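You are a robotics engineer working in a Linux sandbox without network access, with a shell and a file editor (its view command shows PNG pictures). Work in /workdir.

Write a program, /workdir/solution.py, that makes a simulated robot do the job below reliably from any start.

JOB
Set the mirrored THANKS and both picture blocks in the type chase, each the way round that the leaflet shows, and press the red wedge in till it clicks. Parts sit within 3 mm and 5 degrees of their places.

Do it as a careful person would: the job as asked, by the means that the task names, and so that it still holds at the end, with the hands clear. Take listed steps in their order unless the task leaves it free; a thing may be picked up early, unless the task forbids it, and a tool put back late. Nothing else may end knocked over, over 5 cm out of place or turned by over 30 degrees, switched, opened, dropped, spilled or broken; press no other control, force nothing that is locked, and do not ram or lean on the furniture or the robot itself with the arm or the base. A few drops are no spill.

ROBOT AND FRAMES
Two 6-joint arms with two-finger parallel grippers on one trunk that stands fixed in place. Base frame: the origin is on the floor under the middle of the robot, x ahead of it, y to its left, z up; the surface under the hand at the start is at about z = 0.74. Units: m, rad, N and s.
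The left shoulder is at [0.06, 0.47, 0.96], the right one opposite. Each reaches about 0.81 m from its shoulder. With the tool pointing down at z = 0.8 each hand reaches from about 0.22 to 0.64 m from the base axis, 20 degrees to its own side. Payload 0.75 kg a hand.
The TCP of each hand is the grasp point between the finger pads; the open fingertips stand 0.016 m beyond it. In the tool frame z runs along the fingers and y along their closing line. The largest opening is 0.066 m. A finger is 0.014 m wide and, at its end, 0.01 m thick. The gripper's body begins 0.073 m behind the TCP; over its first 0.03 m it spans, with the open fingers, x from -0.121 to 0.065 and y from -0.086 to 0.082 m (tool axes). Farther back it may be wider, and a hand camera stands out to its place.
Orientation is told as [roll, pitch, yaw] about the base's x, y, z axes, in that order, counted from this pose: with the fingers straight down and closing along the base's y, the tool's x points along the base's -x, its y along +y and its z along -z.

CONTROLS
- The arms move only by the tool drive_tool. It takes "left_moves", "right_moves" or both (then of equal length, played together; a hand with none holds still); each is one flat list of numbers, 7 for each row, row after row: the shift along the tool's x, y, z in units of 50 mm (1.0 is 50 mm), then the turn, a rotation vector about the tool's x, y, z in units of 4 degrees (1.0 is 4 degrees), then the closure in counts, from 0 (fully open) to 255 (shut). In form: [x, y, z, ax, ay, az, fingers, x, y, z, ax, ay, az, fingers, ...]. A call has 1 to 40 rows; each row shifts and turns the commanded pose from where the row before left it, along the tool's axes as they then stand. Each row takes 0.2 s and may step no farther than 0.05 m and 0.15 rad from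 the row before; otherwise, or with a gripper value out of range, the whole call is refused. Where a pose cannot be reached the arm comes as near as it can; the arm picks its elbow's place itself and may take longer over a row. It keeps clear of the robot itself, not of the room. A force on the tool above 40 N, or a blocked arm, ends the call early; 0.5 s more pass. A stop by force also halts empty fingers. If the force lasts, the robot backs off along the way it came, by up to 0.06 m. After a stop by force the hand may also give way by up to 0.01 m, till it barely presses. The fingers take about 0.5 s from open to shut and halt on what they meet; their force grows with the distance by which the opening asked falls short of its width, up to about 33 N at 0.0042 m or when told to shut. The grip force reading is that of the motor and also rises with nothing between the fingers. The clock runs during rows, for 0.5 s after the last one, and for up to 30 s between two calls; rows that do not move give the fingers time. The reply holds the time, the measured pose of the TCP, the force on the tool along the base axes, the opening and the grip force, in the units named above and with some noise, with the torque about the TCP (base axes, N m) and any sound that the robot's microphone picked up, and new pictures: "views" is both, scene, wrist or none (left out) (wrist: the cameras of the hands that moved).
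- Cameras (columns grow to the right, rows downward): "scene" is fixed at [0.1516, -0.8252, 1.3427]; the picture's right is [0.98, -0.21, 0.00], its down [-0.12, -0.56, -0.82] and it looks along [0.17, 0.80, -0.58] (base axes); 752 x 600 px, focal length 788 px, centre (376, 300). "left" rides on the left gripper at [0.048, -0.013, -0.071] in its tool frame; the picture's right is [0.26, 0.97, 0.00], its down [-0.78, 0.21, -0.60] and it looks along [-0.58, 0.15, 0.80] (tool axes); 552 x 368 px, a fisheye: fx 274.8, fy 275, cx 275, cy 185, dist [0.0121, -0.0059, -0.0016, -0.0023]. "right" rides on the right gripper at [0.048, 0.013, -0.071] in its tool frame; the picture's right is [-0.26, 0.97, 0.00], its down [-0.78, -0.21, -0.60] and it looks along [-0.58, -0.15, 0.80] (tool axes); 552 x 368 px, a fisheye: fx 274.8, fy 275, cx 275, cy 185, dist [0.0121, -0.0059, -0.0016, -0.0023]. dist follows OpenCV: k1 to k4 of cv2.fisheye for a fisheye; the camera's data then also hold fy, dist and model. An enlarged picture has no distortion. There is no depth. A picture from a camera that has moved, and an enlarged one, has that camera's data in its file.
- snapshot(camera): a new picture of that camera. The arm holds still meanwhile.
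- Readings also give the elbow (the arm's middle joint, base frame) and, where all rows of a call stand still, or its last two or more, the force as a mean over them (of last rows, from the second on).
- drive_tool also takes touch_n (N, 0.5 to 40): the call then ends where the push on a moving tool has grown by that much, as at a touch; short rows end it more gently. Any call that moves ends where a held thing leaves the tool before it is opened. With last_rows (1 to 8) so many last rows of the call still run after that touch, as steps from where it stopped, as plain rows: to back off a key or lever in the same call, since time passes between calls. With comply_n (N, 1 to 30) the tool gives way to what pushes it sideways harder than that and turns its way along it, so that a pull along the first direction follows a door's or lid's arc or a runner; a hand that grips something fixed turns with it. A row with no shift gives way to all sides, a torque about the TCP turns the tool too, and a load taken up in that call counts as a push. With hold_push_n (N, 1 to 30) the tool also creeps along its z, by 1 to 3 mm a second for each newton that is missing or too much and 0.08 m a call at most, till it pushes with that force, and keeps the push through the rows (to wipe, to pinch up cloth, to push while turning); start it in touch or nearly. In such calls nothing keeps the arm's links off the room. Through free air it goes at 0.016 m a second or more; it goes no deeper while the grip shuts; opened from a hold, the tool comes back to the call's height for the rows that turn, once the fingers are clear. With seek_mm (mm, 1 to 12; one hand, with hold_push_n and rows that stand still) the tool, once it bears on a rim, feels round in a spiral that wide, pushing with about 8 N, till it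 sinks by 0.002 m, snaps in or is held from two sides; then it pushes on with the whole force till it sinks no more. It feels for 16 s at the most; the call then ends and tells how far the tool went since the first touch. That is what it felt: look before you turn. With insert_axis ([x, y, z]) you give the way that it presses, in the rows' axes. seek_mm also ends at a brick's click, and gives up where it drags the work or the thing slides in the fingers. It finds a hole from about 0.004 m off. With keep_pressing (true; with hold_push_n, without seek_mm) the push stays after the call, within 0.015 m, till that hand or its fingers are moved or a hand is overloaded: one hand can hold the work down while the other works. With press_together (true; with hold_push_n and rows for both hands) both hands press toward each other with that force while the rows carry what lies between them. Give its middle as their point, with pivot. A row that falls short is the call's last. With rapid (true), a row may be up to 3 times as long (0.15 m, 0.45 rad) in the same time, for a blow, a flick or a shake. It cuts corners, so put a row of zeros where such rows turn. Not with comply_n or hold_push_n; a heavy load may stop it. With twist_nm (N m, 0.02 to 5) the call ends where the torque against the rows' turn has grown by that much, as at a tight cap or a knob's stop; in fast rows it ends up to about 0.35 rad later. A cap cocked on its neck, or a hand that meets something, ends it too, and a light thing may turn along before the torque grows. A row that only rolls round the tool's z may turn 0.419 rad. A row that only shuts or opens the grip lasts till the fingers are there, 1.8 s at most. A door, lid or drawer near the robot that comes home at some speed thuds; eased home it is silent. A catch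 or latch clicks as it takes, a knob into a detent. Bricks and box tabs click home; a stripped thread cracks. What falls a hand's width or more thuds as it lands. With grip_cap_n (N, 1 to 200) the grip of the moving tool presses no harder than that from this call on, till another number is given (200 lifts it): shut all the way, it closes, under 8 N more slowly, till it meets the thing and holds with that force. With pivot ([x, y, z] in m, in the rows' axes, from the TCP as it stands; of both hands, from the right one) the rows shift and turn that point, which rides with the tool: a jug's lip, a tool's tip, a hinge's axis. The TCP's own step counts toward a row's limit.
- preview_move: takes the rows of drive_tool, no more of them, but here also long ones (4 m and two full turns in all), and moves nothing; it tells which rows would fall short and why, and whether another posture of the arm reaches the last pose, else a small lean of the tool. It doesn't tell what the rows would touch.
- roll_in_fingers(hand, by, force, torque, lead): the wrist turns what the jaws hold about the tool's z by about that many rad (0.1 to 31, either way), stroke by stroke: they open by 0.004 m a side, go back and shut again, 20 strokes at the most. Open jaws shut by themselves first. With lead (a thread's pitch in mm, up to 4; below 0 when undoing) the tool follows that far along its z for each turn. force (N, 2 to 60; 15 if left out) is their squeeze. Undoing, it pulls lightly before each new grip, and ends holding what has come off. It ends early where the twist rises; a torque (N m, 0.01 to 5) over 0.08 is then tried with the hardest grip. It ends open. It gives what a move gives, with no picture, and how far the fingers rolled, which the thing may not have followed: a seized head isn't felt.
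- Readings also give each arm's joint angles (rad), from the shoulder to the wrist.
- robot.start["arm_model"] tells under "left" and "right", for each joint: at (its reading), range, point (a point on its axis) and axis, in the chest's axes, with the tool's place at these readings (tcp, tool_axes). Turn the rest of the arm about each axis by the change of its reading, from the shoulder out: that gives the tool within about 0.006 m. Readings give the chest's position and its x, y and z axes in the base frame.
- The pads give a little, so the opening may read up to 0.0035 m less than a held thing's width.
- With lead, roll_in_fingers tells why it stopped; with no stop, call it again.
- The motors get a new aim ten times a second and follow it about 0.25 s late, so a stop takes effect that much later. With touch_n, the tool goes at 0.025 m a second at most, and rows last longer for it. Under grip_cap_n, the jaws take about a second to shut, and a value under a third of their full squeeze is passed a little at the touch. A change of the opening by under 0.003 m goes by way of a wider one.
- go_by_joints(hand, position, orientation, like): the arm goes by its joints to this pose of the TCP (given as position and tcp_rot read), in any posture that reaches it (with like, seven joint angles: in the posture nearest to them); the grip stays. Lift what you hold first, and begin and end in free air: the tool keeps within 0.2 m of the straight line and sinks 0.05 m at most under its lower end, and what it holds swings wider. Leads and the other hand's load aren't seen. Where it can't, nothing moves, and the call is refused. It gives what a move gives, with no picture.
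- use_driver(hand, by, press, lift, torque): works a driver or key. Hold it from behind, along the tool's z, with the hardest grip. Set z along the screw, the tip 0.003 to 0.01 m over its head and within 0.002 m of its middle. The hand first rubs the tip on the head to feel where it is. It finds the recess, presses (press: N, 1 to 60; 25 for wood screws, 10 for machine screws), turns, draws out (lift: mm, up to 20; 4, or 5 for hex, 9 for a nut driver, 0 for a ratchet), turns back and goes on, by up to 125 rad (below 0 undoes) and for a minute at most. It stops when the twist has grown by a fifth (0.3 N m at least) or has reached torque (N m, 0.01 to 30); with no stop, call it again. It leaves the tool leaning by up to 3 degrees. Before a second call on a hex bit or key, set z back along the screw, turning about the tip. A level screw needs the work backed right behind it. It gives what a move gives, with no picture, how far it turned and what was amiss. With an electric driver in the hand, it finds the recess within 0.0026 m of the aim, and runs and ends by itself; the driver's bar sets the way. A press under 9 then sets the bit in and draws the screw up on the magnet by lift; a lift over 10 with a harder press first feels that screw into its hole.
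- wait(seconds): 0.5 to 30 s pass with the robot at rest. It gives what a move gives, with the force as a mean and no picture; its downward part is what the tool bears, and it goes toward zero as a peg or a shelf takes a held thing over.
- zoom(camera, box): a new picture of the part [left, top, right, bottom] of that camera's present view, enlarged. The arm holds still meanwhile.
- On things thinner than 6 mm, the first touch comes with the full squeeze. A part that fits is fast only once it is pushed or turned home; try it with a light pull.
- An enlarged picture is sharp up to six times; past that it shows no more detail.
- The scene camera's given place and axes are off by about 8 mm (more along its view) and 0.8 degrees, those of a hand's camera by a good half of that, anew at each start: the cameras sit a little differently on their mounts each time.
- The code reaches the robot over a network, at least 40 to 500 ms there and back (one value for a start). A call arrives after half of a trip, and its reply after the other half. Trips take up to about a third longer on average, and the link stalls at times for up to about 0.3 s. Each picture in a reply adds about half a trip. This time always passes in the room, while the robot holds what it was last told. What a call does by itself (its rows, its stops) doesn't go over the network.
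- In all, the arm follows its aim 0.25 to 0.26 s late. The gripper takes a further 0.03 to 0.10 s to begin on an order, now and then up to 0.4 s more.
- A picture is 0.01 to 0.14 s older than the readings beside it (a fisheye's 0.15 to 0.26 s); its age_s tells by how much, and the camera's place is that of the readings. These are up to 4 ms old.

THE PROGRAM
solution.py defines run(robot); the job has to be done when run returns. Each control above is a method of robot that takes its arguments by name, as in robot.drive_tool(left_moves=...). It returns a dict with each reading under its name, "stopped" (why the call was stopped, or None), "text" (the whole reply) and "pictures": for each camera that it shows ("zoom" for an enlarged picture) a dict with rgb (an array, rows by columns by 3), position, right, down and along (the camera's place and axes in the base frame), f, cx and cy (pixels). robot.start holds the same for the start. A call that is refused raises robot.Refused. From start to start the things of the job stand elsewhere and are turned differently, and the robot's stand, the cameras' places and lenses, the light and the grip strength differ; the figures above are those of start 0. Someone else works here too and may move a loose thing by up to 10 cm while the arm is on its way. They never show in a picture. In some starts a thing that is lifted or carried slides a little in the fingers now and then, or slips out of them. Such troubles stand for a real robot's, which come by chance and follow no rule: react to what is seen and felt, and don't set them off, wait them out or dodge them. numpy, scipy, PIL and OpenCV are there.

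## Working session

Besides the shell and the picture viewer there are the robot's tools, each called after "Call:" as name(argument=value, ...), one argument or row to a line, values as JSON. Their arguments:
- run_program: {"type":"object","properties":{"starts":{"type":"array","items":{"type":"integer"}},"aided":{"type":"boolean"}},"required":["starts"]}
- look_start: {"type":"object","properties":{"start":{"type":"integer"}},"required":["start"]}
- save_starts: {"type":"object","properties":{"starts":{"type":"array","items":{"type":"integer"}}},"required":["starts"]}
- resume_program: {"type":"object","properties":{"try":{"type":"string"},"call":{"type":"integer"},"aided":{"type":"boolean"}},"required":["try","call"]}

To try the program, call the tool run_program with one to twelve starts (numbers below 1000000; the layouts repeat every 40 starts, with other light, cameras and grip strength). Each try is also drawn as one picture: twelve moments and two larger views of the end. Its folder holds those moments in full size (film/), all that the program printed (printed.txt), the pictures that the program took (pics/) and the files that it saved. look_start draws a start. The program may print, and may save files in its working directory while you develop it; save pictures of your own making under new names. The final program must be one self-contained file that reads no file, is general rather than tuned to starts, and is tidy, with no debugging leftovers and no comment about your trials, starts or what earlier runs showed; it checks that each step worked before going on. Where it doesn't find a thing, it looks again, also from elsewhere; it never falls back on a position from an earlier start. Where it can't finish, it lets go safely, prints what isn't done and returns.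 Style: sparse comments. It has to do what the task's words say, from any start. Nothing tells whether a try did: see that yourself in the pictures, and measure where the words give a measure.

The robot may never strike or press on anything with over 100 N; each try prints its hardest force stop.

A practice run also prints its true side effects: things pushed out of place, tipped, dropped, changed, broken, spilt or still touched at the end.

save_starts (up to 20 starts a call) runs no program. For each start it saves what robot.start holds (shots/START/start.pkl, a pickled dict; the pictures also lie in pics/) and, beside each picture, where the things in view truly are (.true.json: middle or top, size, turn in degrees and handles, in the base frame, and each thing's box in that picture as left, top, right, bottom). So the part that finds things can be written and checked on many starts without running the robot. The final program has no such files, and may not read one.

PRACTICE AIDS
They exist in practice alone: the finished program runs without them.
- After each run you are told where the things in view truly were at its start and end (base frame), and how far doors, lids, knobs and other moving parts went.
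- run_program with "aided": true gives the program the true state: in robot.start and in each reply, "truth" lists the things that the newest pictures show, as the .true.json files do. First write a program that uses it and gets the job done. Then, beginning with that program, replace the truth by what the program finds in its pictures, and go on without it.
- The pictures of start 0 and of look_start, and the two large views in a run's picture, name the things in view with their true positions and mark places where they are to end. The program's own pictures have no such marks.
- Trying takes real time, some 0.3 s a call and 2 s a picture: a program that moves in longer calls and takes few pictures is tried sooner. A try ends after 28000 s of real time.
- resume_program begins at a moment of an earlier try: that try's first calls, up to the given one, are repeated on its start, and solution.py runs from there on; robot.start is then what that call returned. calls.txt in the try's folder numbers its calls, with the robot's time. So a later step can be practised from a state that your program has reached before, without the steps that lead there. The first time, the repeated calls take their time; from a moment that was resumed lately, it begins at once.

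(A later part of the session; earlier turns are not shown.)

```bash
cd /workdir; cat dev/src/a*; cat dev/src/b*
```

```text
"""Sets the mirrored THANKS, the two picture blocks and the red wedge in the type chase.

Lengths are in mm, angles in rad, poses are 4 x 4 matrices. The frame of a part or of the
chase has its origin in the middle of the underside; a part is the right way round when its
axes are those of the chase.
"""
import itertools
import re
from collections import Counter, defaultdict, namedtuple
from contextlib import suppress
from functools import lru_cache

import cv2
import numpy as np
from numpy.linalg import inv, norm
from scipy.ndimage import distance_transform_edt, gaussian_filter, map_coordinates
from scipy.optimize import least_squares
from scipy.signal import fftconvolve
from scipy.spatial import ConvexHull
from scipy.spatial.transform import Rotation

DEG = np.pi / 180
TABLE_Z = 740.0
TIP = 16.0
CHASE_SIZE = (175.0, 115.9, 15.0)
FLOOR_Z = 6.0
POCKETS = {'row': (-71.4, 71.45, -41.5, -10.35), 'fern': (-71.4, 9.48, 10.4, 43.6),
           'daisy': (20.27, 71.45, 10.4, 43.6)}
LETTERS = 'SKNAHT'
WOOD_Z, GLYPH_Z = 20.3, 23.0
SIZES = {'S': (20.5, 30, WOOD_Z), 'K': (22.5, 30, WOOD_Z), 'N': (21.8, 30, WOOD_Z),
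         'A': (24.0, 30, WOOD_Z), 'H': (21.2, 30, WOOD_Z), 'T': (19.8, 30, WOOD_Z),
         'fern': (80.0, 32, WOOD_Z), 'daisy': (50.0, 32, WOOD_Z), 'wedge': (12.0, 30, 20.7)}
WEDGE_FOOT, WEDGE_KNEE = 5.0, 7.4

# Outlines of the raised faces, x,y in 0.1 mm; a semicolon begins a hole.
GLYPHS = {
    'S': '-20,125 -39,119 -64,103 -75,86 -82,69 -82,49 -29,49 -21,68 -9,76 5,76 20,70 25,60 22,47 '
         '13,41 -52,22 -74,3 -85,-23 -88,-49 -84,-70 -76,-91 -51,-116 -12,-126 38,-121 68,-104 '
         '85,-74 88,-39 33,-39 30,-59 22,-66 11,-70 -16,-67 -25,-62 -28,-53 -21,-42 -3,-34 '
         '38,-24 57,-14 75,4 86,38 84,72 67,103 36,122 13,125',
    'K': '-95,125 -33,21 -97,-125 -30,-125 9,-35 40,-68 40,-125 97,-125 97,125 40,125 40,23 -24,125',
    'N': '-94,125 -94,-125 -40,-125 39,-3 39,-125 94,-125 94,125 40,125 -39,3 -39,125',
    'A': '36,125 -36,125 -105,-125 -43,-125 -33,-90 34,-90 43,-125 105,-125; 1,52 21,-35 -20,-35',
    'H': '-91,125 -91,-125 -33,-125 -33,-30 33,-30 33,-125 91,-125 91,125 33,125 33,34 -33,34 -33,125',
    'T': '-84,125 -84,63 -27,63 -27,-125 27,-125 27,63 84,63 84,125',
    'fern': '-375,-36 -348,-83 -323,-108 -301,-100 -287,-62 -261,-109 -228,-145 -206,-107 -201,-76 '
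            '-164,-129 -147,-123 -133,-83 -106,-117 -91,-123 -67,-77 -34,-112 -8,-65 24,-100 52,-59 '
            '80,-80 102,-44 134,-70 160,-38 187,-51 208,-27 233,-37 253,-20 274,-26 294,-11 '
            '314,-19 376,5 329,27 311,22 296,38 271,30 253,49 227,38 207,63 179,47 161,75 140,66 '
            '129,49 107,89 80,78 68,111 57,122 35,107 17,81 3,123 -7,134 -28,117 -51,77 -64,112 '
            '-78,123 -101,108 -109,86 -118,120 -142,146 -182,81 -194,124 -214,142 -234,118 '
            '-257,70 -290,105 -308,98 -340,47 -345,2',
    'daisy': '219,28 186,42 199,66 197,82 178,84 142,71 140,109 126,130 105,116 84,133 64,102 '
             '43,108 35,98 35,72 43,46 -4,49 -39,31 -56,15 -45,2 -107,6 -60,36 -26,84 -16,109 '
             '-55,101 -90,83 -126,43 -140,12 -217,23 -220,14 -112,-9 16,-16 -6,-40 -16,-67 -1,-75 '
             '29,-73 23,-113 35,-134 64,-112 82,-122 97,-109 118,-123 138,-86 174,-100 181,-79 '
             '173,-52 210,-36 193,-7 214,13'}

TABLE, GREEN, STEEL, WOOD = (100, 132, 170), (62, 88, 76), (205, 200, 195), (215, 178, 122)
METAL, RED, BLACK, GLARE = (92, 92, 88), (195, 62, 52), (42, 42, 43), (210, 210, 210)


class Trouble(Exception):
    """A step went wrong, and the scene has to be looked at anew."""


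class Blocked(Trouble):
    """An arm could not go where it was sent."""


# ---------------------------------------------------------------- poses

def shift(x=0.0, y=0.0, z=0.0):
    steps = np.stack(np.broadcast_arrays(x, y, z), -1)
    pose = np.zeros(steps.shape[:-1] + (4, 4)) + np.eye(4)
    pose[..., :3, 3] = steps
    return pose


def turn(x=0.0, y=0.0, z=0.0):
    vectors = np.stack(np.broadcast_arrays(x, y, z), -1)
    pose = np.zeros(vectors.shape[:-1] + (4, 4)) + np.eye(4)
    pose[..., :3, :3] = Rotation.from_rotvec(vectors.reshape(-1, 3)).as_matrix().reshape(vectors.shape + (3,))
    return pose


def nudge(step):
    return shift(*step[:3]) @ turn(*step[3:])


def offset(pose):
    return np.r_[pose[:3, 3], Rotation.from_matrix(pose[:3, :3]).as_rotvec()]


def blend(first, second, share):
    return first @ nudge(offset(inv(first) @ second) * share)


def flat(x, y, yaw=0.0):
    return shift(x, y, TABLE_Z) @ turn(z=yaw)


def yaw_of(pose):
    return np.arctan2(pose[1, 0] - pose[0, 1], pose[0, 0] + pose[1, 1])


def levelled(pose):
    return flat(pose[0, 3], pose[1, 3], yaw_of(pose))


def apply(pose, points):
    if np.ndim(points) == 1:
        return apply(pose, [points])[..., 0, :]
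    return np.asarray(points, float) @ np.swapaxes(pose[..., :3, :3], -1, -2) + pose[..., None, :3, 3]


def unit(vectors):
    return vectors / (norm(vectors, axis=-1, keepdims=True) + 1e-12)


def box(x0, x1, y0, y1, z0, z1):
    return np.array(list(itertools.product((x0, x1), (y0, y1), (z0, z1))), float)


def grid(xs, ys, z):
    return np.stack(np.broadcast_arrays(xs[:, None], ys, z), -1)


UPRIGHT, DOWN = np.eye(4), turn(y=np.pi)
# Turns that lay a part on each of its faces, and that lean it from there onto each of its edges.
FACES = turn(np.array([0, 0, 0, 90, -90, 180]) * DEG, np.array([0, 90, -90, 0, 0, 0]) * DEG)
EDGES = (turn(np.array([30, -30, 0, 0]) * DEG, np.array([0, 0, 30, -30]) * DEG) @ FACES[:, None]).reshape(-1, 4, 4)


# ---------------------------------------------------------------- shapes

class Shape:
    """Coloured convex solids, perhaps with a raised glyph, and points along all their edges."""

    def __init__(self, solids, glyph=None, spacing=1.5, lowest=-np.inf):
        self.solids, self.glyph, edges = [], None, []
        for corners, colour in solids:
            hull = ConvexHull(corners)
            self.solids.append((np.unique(hull.equations.round(5), axis=0), np.array(colour, float)))
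            for i, j in itertools.combinations(range(len(hull.simplices)), 2):
                shared = sorted(set(hull.simplices[i]) & set(hull.simplices[j]))
                if len(shared) == 2 and hull.equations[i, :3] @ hull.equations[j, :3] < 0.99:
                    edges.append(corners[shared])
        if glyph:
            rings = [np.array([p.split(',') for p in ring.split()], np.int32) for ring in glyph.split(';')]
            self.glyph = np.zeros((400, 900), np.uint8)
            cv2.fillPoly(self.glyph, [ring + (450, 200) for ring in rings], 1)
            for ring, z in itertools.product(rings, (WOOD_Z, GLYPH_Z)):
                ring = np.c_[ring / 10, np.full(len(ring), z)]
                edges += list(np.stack([ring, np.roll(ring, 1, axis=0)], 1))
        points, tangents = [], []
        for a, b in edges:
            count = max(1, int(norm(b - a) / spacing))
            points += [a + (b - a) * (k + 0.5) / count for k in range(count)]
            tangents += [unit(b - a)] * count
        keep = np.array(points)[:, 2] > lowest
        self.points, self.tangents = np.array(points)[keep], np.array(tangents)[keep]
        corners = np.concatenate([corners for corners, _ in solids] + edges)
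        self.corners = corners[ConvexHull(corners).vertices]
        self.bounds = corners.min(0), corners.max(0)

    def cast(self, eye, rays, up):
        """Distance and colour at which rays from the eye meet the shape."""
        depth, colours = np.full(len(rays), np.inf), np.zeros((len(rays), 3))
        for planes, colour in self.solids:
            slope = rays @ planes[:, :3].T + 1e-12
            reach = -(planes[:, :3] @ eye + planes[:, 3]) / slope
            entries = np.where(slope < 0, reach, -np.inf)
            entry = entries.max(1)
            hit = (entry > 0) & (entry < depth) & (entry < np.where(slope > 0, reach, np.inf).min(1))
            light = np.where(planes[:, :3] @ up > 0.6, 1.0, 0.5)
            depth[hit], colours[hit] = entry[hit], light[entries[hit].argmax(1), None] * colour
        if self.glyph is not None:
            for z in np.linspace(GLYPH_Z, WOOD_Z + 0.02, 6):
                reach = (z - eye[2]) / (rays[:, 2] + 1e-12)
                cell = np.clip((eye[:2] + reach[:, None] * rays[:, :2]) * 10 + (450.5, 200.5), 0, (899, 399))
                hit = self.glyph[cell[:, 1].astype(int), cell[:, 0].astype(int)] > 0
                hit &= (reach > 0) & (reach < depth)
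                depth[hit], colours[hit] = reach[hit], np.multiply(METAL, 1.0 if z == GLYPH_Z else 0.6)
        return depth, colours


def part_shape(name):
    x, y, z = np.multiply(SIZES[name], (0.5, 0.5, 1))
    if name == 'wedge':
        foot = box(-WEDGE_FOOT / 2, WEDGE_FOOT / 2, -y, y, 0, 0)[::2]
        return Shape([(np.r_[box(-x, x, -y, y, WEDGE_KNEE, z), foot], RED)], spacing=0.8)
    return Shape([(box(-x, x, -y, y, 0, z), WOOD)], GLYPHS[name])


def chase_shape():
    x, y, z = np.multiply(CHASE_SIZE, (0.5, 0.5, 1))
    row, fern, daisy = POCKETS.values()
    bars = [(-x, x, -y, row[2]), (-x, x, row[3], fern[2]), (-x, x, fern[3], y),
            (-x, row[0], -y, y), (row[1], x, -y, y), (fern[1], daisy[0], row[3], y)]
    solids = [(box(*bar, 0 if k != 1 else 1, z), GREEN) for k, bar in enumerate(bars)]
    solids += [(box(*pocket, FLOOR_Z - 0.1, FLOOR_Z), STEEL) for pocket in POCKETS.values()]
    return Shape(solids, spacing=3.0)


def finger_corners(side, opening):
    """One finger's end in the tool's frame."""
    return np.array([(x, side * (opening / 2 + y), TIP - s) for s in (0, 75)
                     for x in (5 + 0.19 * s, -5 - 0.376 * s) for y in (0.106 * s, 1.7 + 0.457 * s)])


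def middle_of(name, pose):
    return apply(pose, np.mean(SHAPES[name].bounds, axis=0))


def stances(name, turns=FACES):
    """The part turned in these ways, and standing with its middle over the origin."""
    return shift(*-middle_of(name, turns)[:, :2].T, -apply(turns, SHAPES[name].corners)[..., 2].min(1)) @ turns


def resting(name, pose):
    """The nearest pose in which the part lies flat on the table."""
    stance = max(stances(name), key=lambda stance: stance[2, :3] @ pose[2, :3])
    return flat(*middle_of(name, pose)[:2], yaw_of(pose @ inv(stance))) @ stance


def spun(name, pose, angle):
    """A pose turned about the vertical through the thing's middle."""
    middle = shift(*middle_of(name, pose))
    return middle @ turn(z=angle) @ inv(middle) @ pose


def squared(name, pose):
    """The nearest pose in which the part doesn't lean."""
    level = resting(name, pose)
    return shift(*middle_of(name, pose) - middle_of(name, level)) @ level


SHAPES = {name: part_shape(name) for name in SIZES}
SHAPES['chase'] = chase_shape()
SHAPES['tips'] = Shape([(finger_corners(side, 66.1), BLACK) for side in (1, -1)], spacing=0.7, lowest=TIP - 22)
SHAPES.update({side: Shape([(finger_corners(side, 0), BLACK)], spacing=20) for side in (1, -1)})


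# ---------------------------------------------------------------- seeing

def features(rgb):
    """Warmth, redness and a little brightness: what tells the materials apart in sun and shade."""
    r, g, b = np.moveaxis(np.asarray(rgb, np.float32), -1, 0)
    total = r + g + b + 90
    return np.stack([(r - b) / total, 0.6 * (r + b - 2 * g) / total, 0.13 * np.log(total)], -1)


def render(scene, eye, rays):
    """Distance and colour along rays into a scene, which maps the names of shapes to poses."""
    depth, colours = np.full(len(rays), np.inf), np.tile(np.array(TABLE, float), (len(rays), 1))
    for name, pose in scene.items():
        near, seen = SHAPES[name].cast(apply(inv(pose), eye), rays @ pose[:3, :3], pose[2, :3])
        hit = near < depth
        depth[hit], colours[hit] = near[hit], seen[hit]
    return depth, colours


def correlation(image, pattern):
    """Normalised correlation of an image with a pattern at every place, channel by channel."""
    pattern = pattern - pattern.mean((0, 1))
    rows, columns = pattern.shape[:2]
    mean, square = (cv2.blur(values, (columns, rows), anchor=(0, 0))[:1 - rows, :1 - columns]
                    for values in (image, image * image))
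    spread = ((square - mean * mean).sum(-1, keepdims=True) + 2e-4) * rows * columns
    own = (pattern ** 2).sum() + 1e-9
    return fftconvolve(image, pattern[::-1, ::-1], 'valid', axes=(0, 1)) / np.sqrt(spread * own)


ALL_YAWS = np.arange(36) * 10 * DEG
LOOSE, LEVEL, FREE = (12, 12, 25, 0.08, 0.08, 0.1), (4, 4, 3, 0.008, 0.008, 0.1), (6, 6, 6, 0.2, 0.2, 0.2)
Fit = namedtuple('Fit', 'pose score count worst')
Find = namedtuple('Find', 'quality name pose stance')


class View:
    """An enlarged picture, with the pose of its camera and the arm and joint angles that it was taken with."""

    def __init__(self, picture, camera, arm=None, q=None):
        self.rgb, self.focal = picture['rgb'], picture['f']
        self.centre = np.array([picture['cx'], picture['cy']]) - 0.35
        self.camera, self.arm, self.q = camera, arm, q

    @property
    @lru_cache(maxsize=4)
    def features(self):
        return features(cv2.GaussianBlur(self.rgb.astype(np.float32), (0, 0), 0.9))

    @property
    def eye(self):
        return self.camera[:3, 3]

    @property
    def scale(self):
        return self.focal / (self.eye[2] - TABLE_Z)

    @property
    def middle(self):
        return self.on_plane([np.divide(self.rgb.shape[1::-1], 2)], 0)[0, :2]

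    def pixels(self, points):
        local = apply(inv(self.camera), points)
        return self.focal * local[..., :2] / np.maximum(local[..., 2:], 1e-6) + self.centre

    def rays(self, pixels):
        local = np.c_[(pixels - self.centre) / self.focal, np.ones(len(pixels))]
        return unit(local) @ self.camera[:3, :3].T

    def inside(self, pixels):
        return ((pixels > 1) & (pixels < np.subtract(self.rgb.shape[1::-1], 2))).all(-1)

    def sample(self, pixels):
        where = [pixels[..., 1], pixels[..., 0]]
        return np.stack([map_coordinates(self.features[..., k], where, order=1, mode='nearest')
                         for k in range(3)], -1)

    def on_plane(self, pixels, height):
        rays = self.rays(np.asarray(pixels))
        return self.eye + rays * ((TABLE_Z + height - self.eye[2]) / np.minimum(rays[:, 2:], -0.01))

    def warp(self, image, corner, step, shape):
        """An image of this view, laid out on a plane: rows along the corner's x, columns along its y."""
        lens = np.array([[self.focal, 0, self.centre[0]], [0, self.focal, self.centre[1]], [0, 0, 1]])
        plane = lens @ (inv(self.camera) @ corner)[:3, [1, 0, 3]] * (step, step, 1)
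        return cv2.warpPerspective(image, plane, tuple(shape[::-1]), flags=cv2.INTER_LINEAR | cv2.WARP_INVERSE_MAP)

    def blue(self):
        """The pixels that show the table top, less small patches such as those printed on a leaflet."""
        coldest = self.features[..., 0] <= np.percentile(self.features[..., 0], 10)
        usual = np.median(self.features[coldest], axis=0)
        warmth, redness, light = np.moveaxis(self.features - usual, -1, 0)
        mask = (warmth < max(0.045, -usual[0] / 2)) & (abs(redness) < 0.03) & (light > -0.09) & (usual[0] < -0.02)
        _, labels, stats, _ = cv2.connectedComponentsWithStats(cv2.erode(mask.astype(np.uint8), None))
        large = stats[labels, cv2.CC_STAT_AREA] > (50 * self.scale) ** 2
        return cv2.dilate(((labels > 0) & large).astype(np.uint8), None)

    def warm(self):
        """The pixels at or near wood or red."""
        warmth = self.features[..., 0] - np.clip(np.median(self.features[..., 0]), -0.02, 0.02)
        return cv2.dilate((warmth > 0.085).astype(np.uint8), None, iterations=int(3 * self.scale))

    def silhouettes(self, things, margin):
        mask = np.zeros(self.rgb.shape[:2], np.uint8)
        for name, pose in things.items():
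            corners = SHAPES[name].corners
            pixels = self.pixels(apply(pose, corners + margin * np.sign(corners - corners.mean(0))))
            if abs(pixels).max() < 5000:
                cv2.fillConvexPoly(mask, cv2.convexHull(pixels.astype(np.int32)), 1)
        return mask

    def search(self, name, stance, centre, radius, yaws, scene):
        """Matches a shape's expected look near a place, and gives (score, pose) for each yaw, best first."""
        corners = apply(stance, SHAPES[name].corners)
        step = 2.5 if name == 'chase' else 0.8
        half, reach = (abs(corners[:, :2]).max(0) / step).astype(int) + 4, int(radius / step)
        top, found = corners[:, 2].max() - 1, []
        cells = grid(*(np.arange(-n, n + 1) * step for n in half), top)
        image = cv2.GaussianBlur(self.features, (0, 0), 0.3 * step * self.focal / norm(self.eye - (*centre, TABLE_Z)))
        image -= np.median(image[::8, ::8], (0, 1))
        for frame in flat(*centre, yaws):
            seen = self.warp(image, frame @ shift(*-(half + reach) * step, top), step, 2 * (half + reach) + 1)
            rays = unit(apply(frame, cells.reshape(-1, 3)) - self.eye)
            wanted = features(render({**scene, name: frame @ stance}, self.eye, rays)[1])
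            wanted = gaussian_filter(wanted.reshape(cells.shape), (0.9, 0.9, 0))
            scores = np.maximum(correlation(seen, wanted).sum(-1), 0)
            if name in GLYPHS and stance[2, 2] > 0.95:
                # The glyph counts in any colours, since glare can turn it white.
                scores = np.sqrt(scores * norm(correlation(seen[5:-5, 5:-5], wanted[5:-5, 5:-5, :1]), axis=-1))
            best = np.array(np.unravel_index(scores.argmax(), scores.shape))
            found.append((scores.max(), frame @ shift(*(best - reach) * step) @ stance))
        return sorted(found, key=lambda one: -one[0])

    def identify(self, guesses, centre, radius, yaws=ALL_YAWS, scene=None):
        """The likeliest of these (name, stance) near a place, best first."""
        scene, matches, found = scene or {}, [], []
        around = self.sample(self.pixels(grid(*(c + np.linspace(-radius, radius, 15) for c in centre), TABLE_Z + 12)))
        for name, stance in guesses:
            if name != 'wedge' or around[..., 1].max() > 0.06:
                matches += [(score, name, pose, stance)
                            for score, pose in self.search(name, stance, centre, radius, yaws, scene)[:6]]
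        for score, name, pose, stance in sorted(matches, key=lambda match: -match[0]):
            if len(found) < 6 and score > 0.4 and not any(
                    one.stance is stance and one.name == name and norm(offset(inv(pose) @ one.pose)[3:]) < 0.4
                    for one in found):
                level = abs(stance[2, :3]).max() > 0.998 and apply(stance, SHAPES[name].corners)[:, 2].min() < 4
                if name == 'chase':
                    fit = self.fit(name, pose, LOOSE, scene, 6)
                elif level:
                    fit = self.match(name, pose, (np.reshape(LEVEL, (2, 3)) @ abs(stance[:3, :3])).ravel(), scene, 2)
                else:
                    fit = self.match(name, self.fit(name, pose, FREE, scene).pose, FREE, scene, 2)
                found.append(Find(score * fit.score, name, fit.pose, stance))
        return sorted(found, key=lambda one: -one.quality)

    def recognise(self, name, pose, radius, yaws, scene):
        """Looks for a part near a pose, and turned by these angles from it."""
        centre, yaw = middle_of(name, pose)[:2], yaw_of(pose)
        stance = inv(flat(*centre, yaw)) @ pose
        return self.identify([(name, stance)], centre, radius, yaw + np.array(yaws) * DEG, scene)

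    def likeness(self, name, pose, scene):
        """How well the colours follow a glyph, or the wedge's outline; None if that is hidden or washed out."""
        x, y, z = np.multiply(SIZES[name], (0.5, 0.5, 1))
        if name == 'wedge':
            points = np.mgrid[-x - 6:x + 7:2, -y - 4:y + 5:2, 3:z + 5:3].reshape(3, -1).T
        else:
            points = grid(np.arange(1 - x, x - 1, 0.7), np.arange(1 - y, y - 1, 0.7), z).reshape(-1, 3)
        points = apply(pose, points)
        rays, pixels = unit(points - self.eye), self.pixels(points)
        own, colours = render({name: pose}, self.eye, rays)
        shows = render({**scene, name: pose}, self.eye, rays)[0] >= own
        if name == 'wedge':
            keep, marked = self.inside(pixels), shows & (own < np.inf)
        else:
            keep, marked = self.inside(pixels) & shows & (rays @ pose[:3, 2] < -0.3), colours[:, 0] <= METAL[0]
        if min(np.sum(keep & marked), np.sum(keep & ~marked)) < 100:
            return None
        seen, marked = np.c_[self.sample(pixels[keep]), np.ones(keep.sum())], marked[keep]
        if np.percentile(seen[:, 2], 25) > features(GLARE)[2]:
            return None
        return np.std(seen @ np.linalg.lstsq(seen, marked, rcond=None)[0]) / np.std(marked)

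    def outline(self, name, pose, scene):
        """The shape's edge points that should show, their normals in the picture and the step in colour."""
        shape, scene = SHAPES[name], {**scene, name: pose}
        local, points = shape.points, apply(pose, shape.points)
        pixels = self.pixels(points)
        along = unit(self.pixels(points + 0.1 * shape.tangents @ pose[:3, :3].T) - pixels)
        distance = norm(points - self.eye, axis=1)
        keep = self.inside(pixels) & (render(scene, self.eye, unit(points - self.eye))[0] > distance - 0.4)
        local, pixels, normals = local[keep], pixels[keep], along[keep] @ [[0, 1], [-1, 0]]
        scale = self.focal / np.median(distance)
        far = max(0.6 * scale, 2.0)
        probes = pixels + np.array([-far, -0.15 * scale, 0.15 * scale, far])[:, None, None] * normals
        seen = features(render(scene, self.eye, self.rays(probes.reshape(-1, 2)))[1]).reshape(4, -1, 3)
        steps = seen[2] - seen[1]
        size = norm(steps, axis=1)
        clean = np.maximum(norm(seen[0] - seen[1], axis=1), norm(seen[3] - seen[2], axis=1)) < 0.6 * size
        keep = clean & (size > 0.055)
        return local[keep], normals[keep], steps[keep], scale

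    def profiles(self, pixels, normals, steps, reach):
        """How much of the expected step shows at each half pixel across the edges."""
        places = np.arange(-np.ceil(reach) - 1.5, np.ceil(reach) + 1.6, 0.5)
        seen = self.sample(pixels[:, None] + places[:, None] * normals[:, None])
        level = np.einsum('ijk,ik->ij', seen, steps) / (steps ** 2).sum(1, keepdims=True)
        return places[3:-3], level[:, 6:] - level[:, :-6]

    def fit(self, name, guess, slack, scene=None, reach=3.0, anchor=None):
        """Fits a shape to the picture's edges; slack is the doubt about the anchor, in its own axes."""
        pose, scene = guess, scene or {}
        anchor = guess if anchor is None else anchor
        ranges = [r for r in (reach, reach / 2, reach / 4) if r > 0.7] + [0.7, 0.5]
        for stage, span in enumerate(ranges):
            local, normals, steps, scale = self.outline(name, pose, scene)
            if len(local) < 12:
                return Fit(guess, 0.0, 0, 0.0)
            span = max(span * scale, 2.0)
            pixels = self.pixels(apply(pose, local))
            places, strength = self.profiles(pixels, normals, steps, span)
            rows, expected = np.arange(len(local)), np.zeros(len(local))
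            if stage == 0:
                slides = list(itertools.product(np.linspace(-span, span, 31), repeat=2))
                moves = np.clip(slides @ normals.T, -span, span)
                votes = np.clip(strength, 0, 0.5)[rows, np.rint((moves - places[0]) * 2).astype(int)].sum(1)
                expected = moves[votes.argmax()]
            near = np.exp(-((places - expected[:, None]) / (span * (0.5 if stage == 0 else 1.2))) ** 2)
            best = np.clip((strength * near).argmax(1), 1, len(places) - 2)
            before, peak, after = (strength[rows, best + k] for k in (-1, 0, 1))
            found = places[best] + np.clip(0.25 * (after - before) / np.maximum(2 * peak - before - after, 1e-3), -1, 1)
            edges = pixels + found[:, None] * normals
            trust = np.clip(peak / 0.4 - 0.2, 0, 1) / (0.6 * scale) ** 2
            # Blur moves every edge toward its dark side; by how much is fitted along with the pose.
            bloom = np.clip(5 * (self.sample(edges + 2 * normals) - self.sample(edges - 2 * normals))[:, 2], -1, 1)
            miss = expected - found
            for _ in range(4):
                weights = trust / (1 + (miss / max(0.2 * span, 0.5)) ** 2) ** 2
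                now = self.pixels(apply(pose, local))
                slopes = np.array([((self.pixels(apply(pose @ nudge(step), local)) - now) * normals).sum(1) / 1e-4
                                   for step in np.eye(6) * 1e-4] + [bloom])
                miss = ((now - edges) * normals).sum(1)
                prior = 1 / np.square([*slack, 1.0])
                step = -np.linalg.solve(slopes * weights @ slopes.T + np.diag(prior),
                                        slopes @ (weights * miss) + prior * np.r_[offset(inv(anchor) @ pose), 0])
                pose, miss = pose @ nudge(step[:6]), miss + step @ slopes
        good = np.clip(peak / 0.25, 0, 1) * np.exp(-(miss / max(0.3 * scale, 1.0)) ** 2)
        # A fit that has slid along its long edges still scores well, but not on the edges across them.
        across = (normals @ np.array([np.cos(ALL_YAWS), np.sin(ALL_YAWS)])) ** 6
        return Fit(pose, good.mean(), len(local), ((good @ across + 1) / (across.sum(0) + 2)).min())

    def match(self, name, guess, slack, scene, reach=3.0):
        """Fits a part, and scores it mainly by its likeness where that can be told."""
        fit = self.fit(name, guess, slack, scene, reach)
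        likeness = self.likeness(name, fit.pose, scene)
        if likeness is None:
            return fit
        return fit._replace(score=max((1 + fit.score) / 2 - (2 if name == 'wedge' else 1) * (1 - likeness), 0))
```

```bash
cd /workdir; cat dev/src/c*; cat dev/src/d*
```

```text
# ---------------------------------------------------------------- one arm

LOWEST = np.array([-3.0, -1.75, 0.45, -3.0, 0.25, -2.98])
HIGHEST = np.array([3.0, 1.19, 2.9, 3.0, 2.15, 2.98])
DEAD_BAND = np.array([5.5, 12.0, 5.8, 1.6, 1.4, 4.2]) / 1000
TRIM_LIMIT = np.array([8, 12, 15, 15, 20, 15]) / 1000
COMPLIANCE, WEIGHT = 3.6e-6, 10.3
TIPS_ON_TCP = shift(x=2.5)
SHOULDER, ELBOW = np.array([60.0, 470.0, 960.0]), (59.55, 300.0)
FOREARM, HAND = 300.0, 199.7


def reading(reply, hand):
    pose = shift(*np.multiply(reply[hand + '_position'], 1000))
    pose[:3, :3] = Rotation.from_euler('xyz', reply[hand + '_tcp_rot']).as_matrix()
    return pose @ DOWN


def told_camera(picture):
    pose = shift(*np.multiply(picture['position'], 1000))
    pose[:3, :3] = Rotation.from_matrix(np.transpose([picture[k] for k in ('right', 'down', 'along')])).as_matrix()
    return pose


def closure_for(opening):
    return float(np.clip(255 * (1 - opening / 66.1), 0, 255))


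class Arm:
    """An arm with what has been learnt of its joints' offsets and of its camera's seat."""

    def __init__(self, robot, hand, sounds):
        self.robot, self.hand, self.sounds = robot, hand, sounds
        self.side = 1 if hand == 'right' else -1
        self.shoulder = SHOULDER * (1, -self.side, 1)
        self.lens = robot.start['pictures'][hand]
        self.told_mount = inv(reading(robot.start, hand)) @ told_camera(self.lens)
        self.mount = inv(TIPS_ON_TCP) @ self.told_mount
        self.errors, self.reading_bias = np.zeros(12), np.eye(4)
        self.aim, self.heading, self.trim = None, np.zeros(6), np.zeros(6)
        self.closure, self.parked, self.adrift = 0.0, False, True
        self.load, self.held = None, None
        self.read(robot.start)

    def forward(self, q):
        s, q = self.side, np.moveaxis(q, -1, 0)
        return (shift(*self.shoulder) @ turn(z=s * q[0]) @ turn(y=q[1]) @ shift(ELBOW[0], 0, ELBOW[1])
                @ turn(y=q[2]) @ shift(z=FOREARM) @ turn(z=s * q[3]) @ turn(y=q[4]) @ turn(z=s * q[5])
                @ shift(z=HAND))

    def inverse(self, pose):
        x, y, z = np.moveaxis(apply(pose, (0, 0, -HAND)) - self.shoulder, -1, 0)
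        upper, crook, s = np.hypot(*ELBOW), np.arctan2(*ELBOW), self.side
        bend = np.arccos(np.clip((x * x + y * y + z * z - upper ** 2 - FOREARM ** 2) / (2 * upper * FOREARM), -1, 1))
        swing = np.arctan2(y, x)
        lift = np.arctan2(np.hypot(x, y), z) - np.arctan2(FOREARM * np.sin(bend), upper + FOREARM * np.cos(bend))
        rest = turn(y=-lift - bend) @ turn(z=-swing) @ pose
        return np.stack([s * swing, lift - crook, bend + crook, s * np.arctan2(rest[..., 1, 2], rest[..., 0, 2]),
                         np.arccos(np.clip(rest[..., 2, 2], -1, 1)),
                         s * np.arctan2(rest[..., 2, 1], -rest[..., 2, 0])], -1)

    def tool_at(self, q):
        return shift(*self.errors[9:]) @ self.forward(q + self.errors[:6]) @ TIPS_ON_TCP

    def camera_at(self, q):
        return self.tool_at(q) @ shift(z=TIP) @ turn(*self.errors[6:9]) @ shift(z=-TIP) @ self.mount

    def joints_for(self, tool):
        return self.inverse(shift(*-self.errors[9:]) @ tool @ inv(TIPS_ON_TCP)) - self.errors[:6]

    def margin(self, q):
        """How far the nearest joint is from the end of its useful range."""
        return np.minimum(q - LOWEST, HIGHEST - q).min(-1)

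    def jacobian(self, q, point=(0, 0, 0)):
        places = apply(self.tool_at(q + 1e-5 * np.eye(7, 6)), point)
        return (places[:6] - places[6]).T / 1e-5

    @property
    def tool(self):
        return self.tool_at(self.q)

    @property
    def part(self):
        return self.tool @ self.held

    def read(self, reply):
        self.q = self.inverse(reading(reply, self.hand) @ self.reading_bias)
        self.opening = reply[self.hand + '_grip_width'] * 1000
        self.reply = reply

    def call(self, control, **arguments):
        try:
            reply = getattr(self.robot, control)(**arguments)
        except self.robot.Refused as refusal:
            self.adrift = True
            raise Trouble(f'{control} was refused: {refusal}')
        self.sounds += re.findall('snap|click|pop', str(reply.get('heard')))
        return reply

    def play(self, aims, closure=None, rest=1, **options):
        """Sends the commanded pose through these joint angles."""
        self.closure = self.closure if closure is None else closure
        rows, last, ahead = [], self.aim, list(aims)[::-1]
        while ahead:
            step = offset(inv(self.forward(last)) @ self.forward(ahead[-1]))
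            if norm(step[:3]) > 40 or max(norm(step[3:]), *abs(ahead[-1] - last)) > 0.14:
                ahead.append((last + ahead[-1]) / 2)
            else:
                last = ahead.pop()
                rows.append(([*step[:3] / 50, *step[3:] / (4 * DEG), self.closure], last))
        rows += [([0] * 6 + [self.closure], last)] * rest
        for first in range(0, len(rows), 40):
            batch = rows[first:first + 40]
            moves = [float(value) for row, _ in batch for value in row]
            self.read(self.call('drive_tool', **{self.hand + '_moves': moves}, **options))
            self.aim = batch[-1][1]
            if self.reply['stopped'] or 'out of reach' in self.reply['text']:
                self.aim, self.adrift = self.q + COMPLIANCE * WEIGHT * self.jacobian(self.q)[2], True
                if 'left the tool' in str(self.reply['stopped']):
                    raise Trouble(f'the {self.load or "load"} slipped out of the fingers')
                raise Blocked(f'the {self.hand} arm was held up')

    def follow(self, path, push=0.0, **options):
        """Takes the joints along a path, allowing for their sag and friction, with a downward push in N."""
        aims, last = [], self.q
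        for q in path:
            self.heading = np.clip(self.heading + (q - last) / 5e-4, -1, 1)
            aims.append(q + COMPLIANCE * (WEIGHT - push) * self.jacobian(q)[2] + self.heading * DEAD_BAND + self.trim)
            last = q
        self.play(aims, **options)
        if not push:
            self.trim = np.clip(self.trim + 0.4 * (last - self.q), -TRIM_LIMIT, TRIM_LIMIT)

    def go(self, goal, step=4.0, **options):
        """Takes the hand straight to a pose, by this many mm a row."""
        tool = self.tool
        count = int(norm(goal[:3, 3] - tool[:3, 3]) / step) + 1
        self.follow(self.joints_for(np.array([blend(tool, goal, (k + 1) / count) for k in range(count)])), **options)

    def reach(self, goal, **options):
        """Goes to a pose in free air, and tries again as long as it is well off."""
        for _ in range(3):
            miss = offset(shift(z=-TIP) @ inv(goal) @ self.tool @ shift(z=TIP))
            if norm(miss[:3]) > 2.2 or norm(miss[3:]) > 0.04:
                self.go(goal, **options)

    def relax(self):
        """Takes the strain off the joints, so that the hand doesn't spring aside when it lets go."""
        self.heading, self.trim = np.zeros(6), np.zeros(6)
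        self.follow([self.q], push=1.0)

    def glide(self, start, end):
        """Joint angles that take the hand straight from one posture to another."""
        first, last = self.forward(start), self.forward(end)
        count = int(max(norm(last[:3, 3] - first[:3, 3]) / 25, abs(end - start).max() / 0.1)) + 1
        shares = np.linspace(0, 1, count + 1)[1:]
        poses = first + shares[:, None, None] * (last - first)
        poses[:, :3, 2] = unit(poses[:, :3, 2])
        path = self.inverse(poses)
        path[:, 5] = start[5] + shares * (end[5] - start[5])
        return path

    def take_over(self):
        """A short move by the joints, after which the commanded pose is known."""
        pose = shift(z=15) @ reading(self.reply, self.hand)
        self.read(self.call('go_by_joints', hand=self.hand, position=(pose[:3, 3] / 1000).tolist(),
                            orientation=Rotation.from_matrix((pose @ DOWN)[:3, :3]).as_euler('xyz').tolist(),
                            like=self.reply[self.hand + '_joint angles']))
        self.aim, self.adrift = self.inverse(pose), bool(self.reply['stopped'])

    def open_to(self, opening):
        self.play([], closure=closure_for(opening), rest=3)

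    def zoom_on(self, point, half):
        """An enlarged picture that reaches this far to each side of a point."""
        return self.zoom(point + box(-half, half, -half, half, 0, 0) @ self.camera_at(self.q)[:3, :3].T)

    def zoom(self, points):
        """An enlarged picture that covers these points as far as the camera sees them."""
        local = apply(inv(self.camera_at(self.q)), points)
        angle = np.arctan2(norm(local[:, :2], axis=1), local[:, 2])
        radius = angle * np.polyval([*self.lens['dist'][::-1], 1], angle ** 2) * self.lens['f']
        pixels = unit(local[:, :2]) * radius[:, None] + (self.lens['cx'], self.lens['cy'])
        size = np.array(self.lens['rgb'].shape[1::-1])
        low, high = np.clip(pixels.min(0), 0, size), np.clip(pixels.max(0), 0, size)
        extent = np.clip(0.92 * (high - low), 92, size)
        low = np.clip((low + high - extent) / 2, 0, size - extent)
        picture = self.call('zoom', camera=self.hand, box=[int(v) for v in (*low, *(low + extent))])['pictures']['zoom']
        pose = told_camera(picture) @ inv(self.told_mount)
        self.reading_bias = blend(self.reading_bias, inv(reading(self.reply, self.hand)) @ pose, 0.1)
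        self.q = self.inverse(pose)
        return View(picture, self.camera_at(self.q), self, self.q)

    def fingertips(self):
        """Where the open fingers show, against where the camera's seat has them."""
        view = self.zoom(apply(self.tool, box(-12, 14, -45, 45, 5, TIP + 4)))
        view.camera = self.mount
        ray = unit((0, 0, TIP) - view.eye)
        return max((view.fit('tips', shift(*ray * depth), (8, 8, 8, 0.01, 0.01, 0.01), reach=10, anchor=np.eye(4))
                    for depth in range(-18, 19, 3)), key=lambda fit: fit.score)


def calibrate(sightings, chase):
    """Fits the arms' errors, and the chase's pose, to (arm, joints, chase as its camera saw it)."""
    arms = list(dict.fromkeys(arm for arm, _, _ in sightings))
    doubt = np.array([0.01, 0.01, 0.015, 0.04, 0.04, 0.05, 0.008, 0.008, 0.008, 3, 3, 3])

    def misses(values):
        pose, found = flat(*values[:3]), []
        for arm, errors in zip(arms, values[4:].reshape(-1, 12)):
            arm.errors = errors + np.r_[np.zeros(11), values[3]]
            found.append(errors / doubt)
        for arm, q, seen in sightings:
            miss = offset(inv(pose) @ arm.camera_at(q) @ seen) / (0.6, 0.6, 0.8, 0.003, 0.003, 0.002)
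            found.append(miss / (1 + miss @ miss / 25) ** 0.4)
        return np.concatenate(found + [values[3:4] / 20])

    start = np.r_[chase[:2, 3], yaw_of(chase), 0, np.zeros(12 * len(arms))]
    values = least_squares(misses, start, x_scale=np.r_[10, 10, 0.03, 5, np.tile(doubt, len(arms))]).x
    misses(values)
    return flat(*values[:3])


# ---------------------------------------------------------------- the room

CELL, TALLEST, LEAFLET_LEAN = 5.0, 270.0, 22 * DEG
STAND_FRONT, STAND_HEIGHT = 175.0, 95.0
CELLS = grid(np.arange(100, 900, CELL), np.arange(-750, 750, CELL), TABLE_Z)
# Balls (x, y, z, radius) in the tool's frame that cover the fingers, then the hand and its cameras.
FINGER_BALLS = np.array([(0, 24, 8, 8), (0, -24, 8, 8), (-3, 32, -20, 17), (-3, -32, -20, 17)], float)
HAND_BALLS = np.array([(x, side * y, z, radius) for side in (1, -1) for x, y, z, radius in (
    (-5, 42, -54, 22), (-12, 72, -84, 15), (12, 72, -84, 15), (0, 38, -88, 28), (52, 13, -76, 15),
    (-96, 8, -112, 28))] + [(-55, 0, -122, 18), (0, 0, -120, 40), (0, 0, -165, 42), (0, 0, -200, 50)], float)


def look_up(table, points):
    places = np.moveaxis((points - CELLS[0, 0]) / CELL, -1, 0)[:table.ndim]
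    return map_coordinates(table, places.reshape(table.ndim, -1), order=1, mode='nearest').reshape(places.shape[1:])


def distance_to(things, points):
    """How far points are from the nearest of these things, each taken as a box; below 0 inside."""
    least = np.full(points.shape[:-1], 500.0)
    for name, pose in things.items():
        low, high = SHAPES[name].bounds
        beyond = abs(apply(inv(pose), points) - (low + high) / 2) - (high - low) / 2
        least = np.minimum(least, norm(np.maximum(beyond, 0), axis=-1) + np.minimum(beyond.max(-1), 0))
    return least


def footprint(name, poses):
    """Points all over the ground that an upright thing covers, at half the chase's height."""
    low, high = SHAPES[name].bounds
    xs, ys = (np.linspace(a, b, int((b - a) / 7) + 2) for a, b in zip(low[:2], high[:2]))
    return apply(poses, grid(xs, ys, CHASE_SIZE[2] / 2).reshape(-1, 3))


def gap(name, poses, things):
    return distance_to(things, footprint(name, poses)).min(-1)


def opened(mask, radius):
    """The part of a mask that discs of this radius can fill."""
    return mask & (distance_transform_edt(distance_transform_edt(mask) <= radius) <= radius + 0.5)


def spots(views, known):
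    """Middle and radius of each small unknown thing on the table or the chase, also close to a large one."""
    layout = shift(*CELLS[0, 0]) @ shift(z=14), CELL / 2, np.multiply(CELLS.shape[:2], 2)
    parts = {name: pose for name, pose in known.items() if name != 'chase'}
    masks = [view.blue() | view.silhouettes(parts, 3) | view.silhouettes(known, 3) & ~view.warm() for view in views]
    free = np.sum([view.warp(mask, *layout) for view, mask in zip(views, masks)], axis=0)
    seen = np.sum([view.warp(np.ones(view.rgb.shape[:2], np.uint8), *layout) for view in views], axis=0)
    other = free <= 0.35 * seen
    count, labels = cv2.connectedComponents(opened(other & ~opened(other, 12), 1.5).astype(np.uint8))
    for label in range(1, count):
        points = np.argwhere((labels == label) & (seen > 0)) * CELL / 2 + CELLS[0, 0, :2]
        if len(points) > 30:
            centre, radius = cv2.minEnclosingCircle(points.astype(np.float32))
            if radius < 80 and abs(centre[1]) < 560:
                yield np.array(centre), radius


def leaflet_feet(ends):
    """Middle, normal and length of the long straight rows of points at which the leaning leaflets end the table."""
    ends = ends[np.argsort(ends[:, 1])]
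    while len(ends):
        runs = []
        for angle in np.arange(-30, 30) * DEG:
            outward = np.array([np.cos(angle), np.sin(angle)])
            for level in np.unique((ends @ outward / 3).round()) * 3:
                near = np.flatnonzero(abs(ends @ outward - level) < 6)
                run = max(np.split(near, np.flatnonzero(np.diff(ends[near, 1]) > 45) + 1), key=len)
                runs.append((len(run) - np.std(ends[run] @ outward), run, outward))
        _, run, outward = max(runs, key=lambda entry: entry[0])
        if len(run) * CELL < 200:
            return
        middle = (ends[run[0]] + ends[run[-1]]) / 2
        yield middle + outward * np.mean((ends[run] - middle) @ outward), outward, 2 * norm(ends[run[0]] - middle)
        ends = np.delete(ends, run, axis=0)


class Room:
    """Where the table is free, and how high whatever else stands on it may be."""

    def __init__(self):
        self.unreached = []
        self.set(np.full(CELLS.shape[:2], TALLEST), np.zeros(CELLS.shape[:2], bool))

    def set(self, heights, table):
        self.heights, self.inland = heights, distance_transform_edt(table) * CELL
        levels = np.arange(0, TALLEST + 130, CELL, np.float32)
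        beside = np.square([CELL * cv2.distanceTransform(np.uint8(heights <= z), cv2.DIST_L2, 0) for z in levels])
        self.space = np.sqrt(np.dstack([(beside + (levels[:, None, None] - z) ** 2).min(0) for z in levels])) - CELL / 2

    def carve(self, views, things):
        """Space is free wherever a camera saw the table, or a thing of the job, through it."""
        heights = np.full(CELLS.shape[:2], TALLEST)
        for view in views:
            free = view.blue() | view.silhouettes(things, 6)
            for z in np.arange(0, TALLEST, 10):
                seen = view.warp(free, shift(*CELLS[0, 0]) @ shift(z=z), CELL, heights.shape) > 0
                heights[seen] = np.minimum(heights[seen], z)
        table = heights == 0
        hull = cv2.convexHull(np.argwhere(table)[:, ::-1].astype(np.int32))
        depth = cv2.fillConvexPoly(np.zeros(table.shape, np.uint8), hull, 1).cumsum(0)
        heights[(depth <= 3) & (depth[-1] > 20)] = 0
        heights[CELLS[..., 0] < STAND_FRONT] = STAND_HEIGHT
        heights[norm(abs(CELLS[..., :2]) - SHOULDER[:2], axis=-1) < 90] = TALLEST
        beyond = np.pad(table, ((0, 8), (0, 0)))
        ends = table & ~np.any([beyond[k:k + len(table)] for k in range(1, 9)], axis=0)
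        wall = CELLS[int(np.percentile(ends.argmax(0), 93)), 0, 0]
        for foot, outward, span in leaflet_feet(CELLS[ends & (CELLS[..., 0] < wall - 60), :2]):
            behind = (CELLS[..., :2] - foot) @ outward
            within = (behind > 0) & (abs((CELLS[..., :2] - foot) @ (-outward[1], outward[0])) < span / 2 + CELL)
            heights[within] = np.minimum(behind[within] / np.tan(LEAFLET_LEAN), TALLEST)
        heights[CELLS[..., 0] > wall] = np.inf
        self.set(heights, table)

    def clearance(self, tools):
        """The least distance from the hand to anything that isn't part of the job."""
        balls = np.r_[FINGER_BALLS, HAND_BALLS]
        centres = apply(tools, balls[:, :3])
        above = (centres[..., 2] - balls[:, 3] - TABLE_Z - GLYPH_Z)[..., len(FINGER_BALLS):]
        return np.minimum((look_up(self.space, centres) - balls[:, 3]).min(-1), above.min(-1))

    def barred(self, tools):
        """Whether the hand would be about where it once failed to get."""
        gaps = [norm(apply(tools - tool, HAND_BALLS[:, :3]), axis=-1).max(-1) for tool in self.unreached]
        return np.any(np.less(gaps, 50), axis=0)
```

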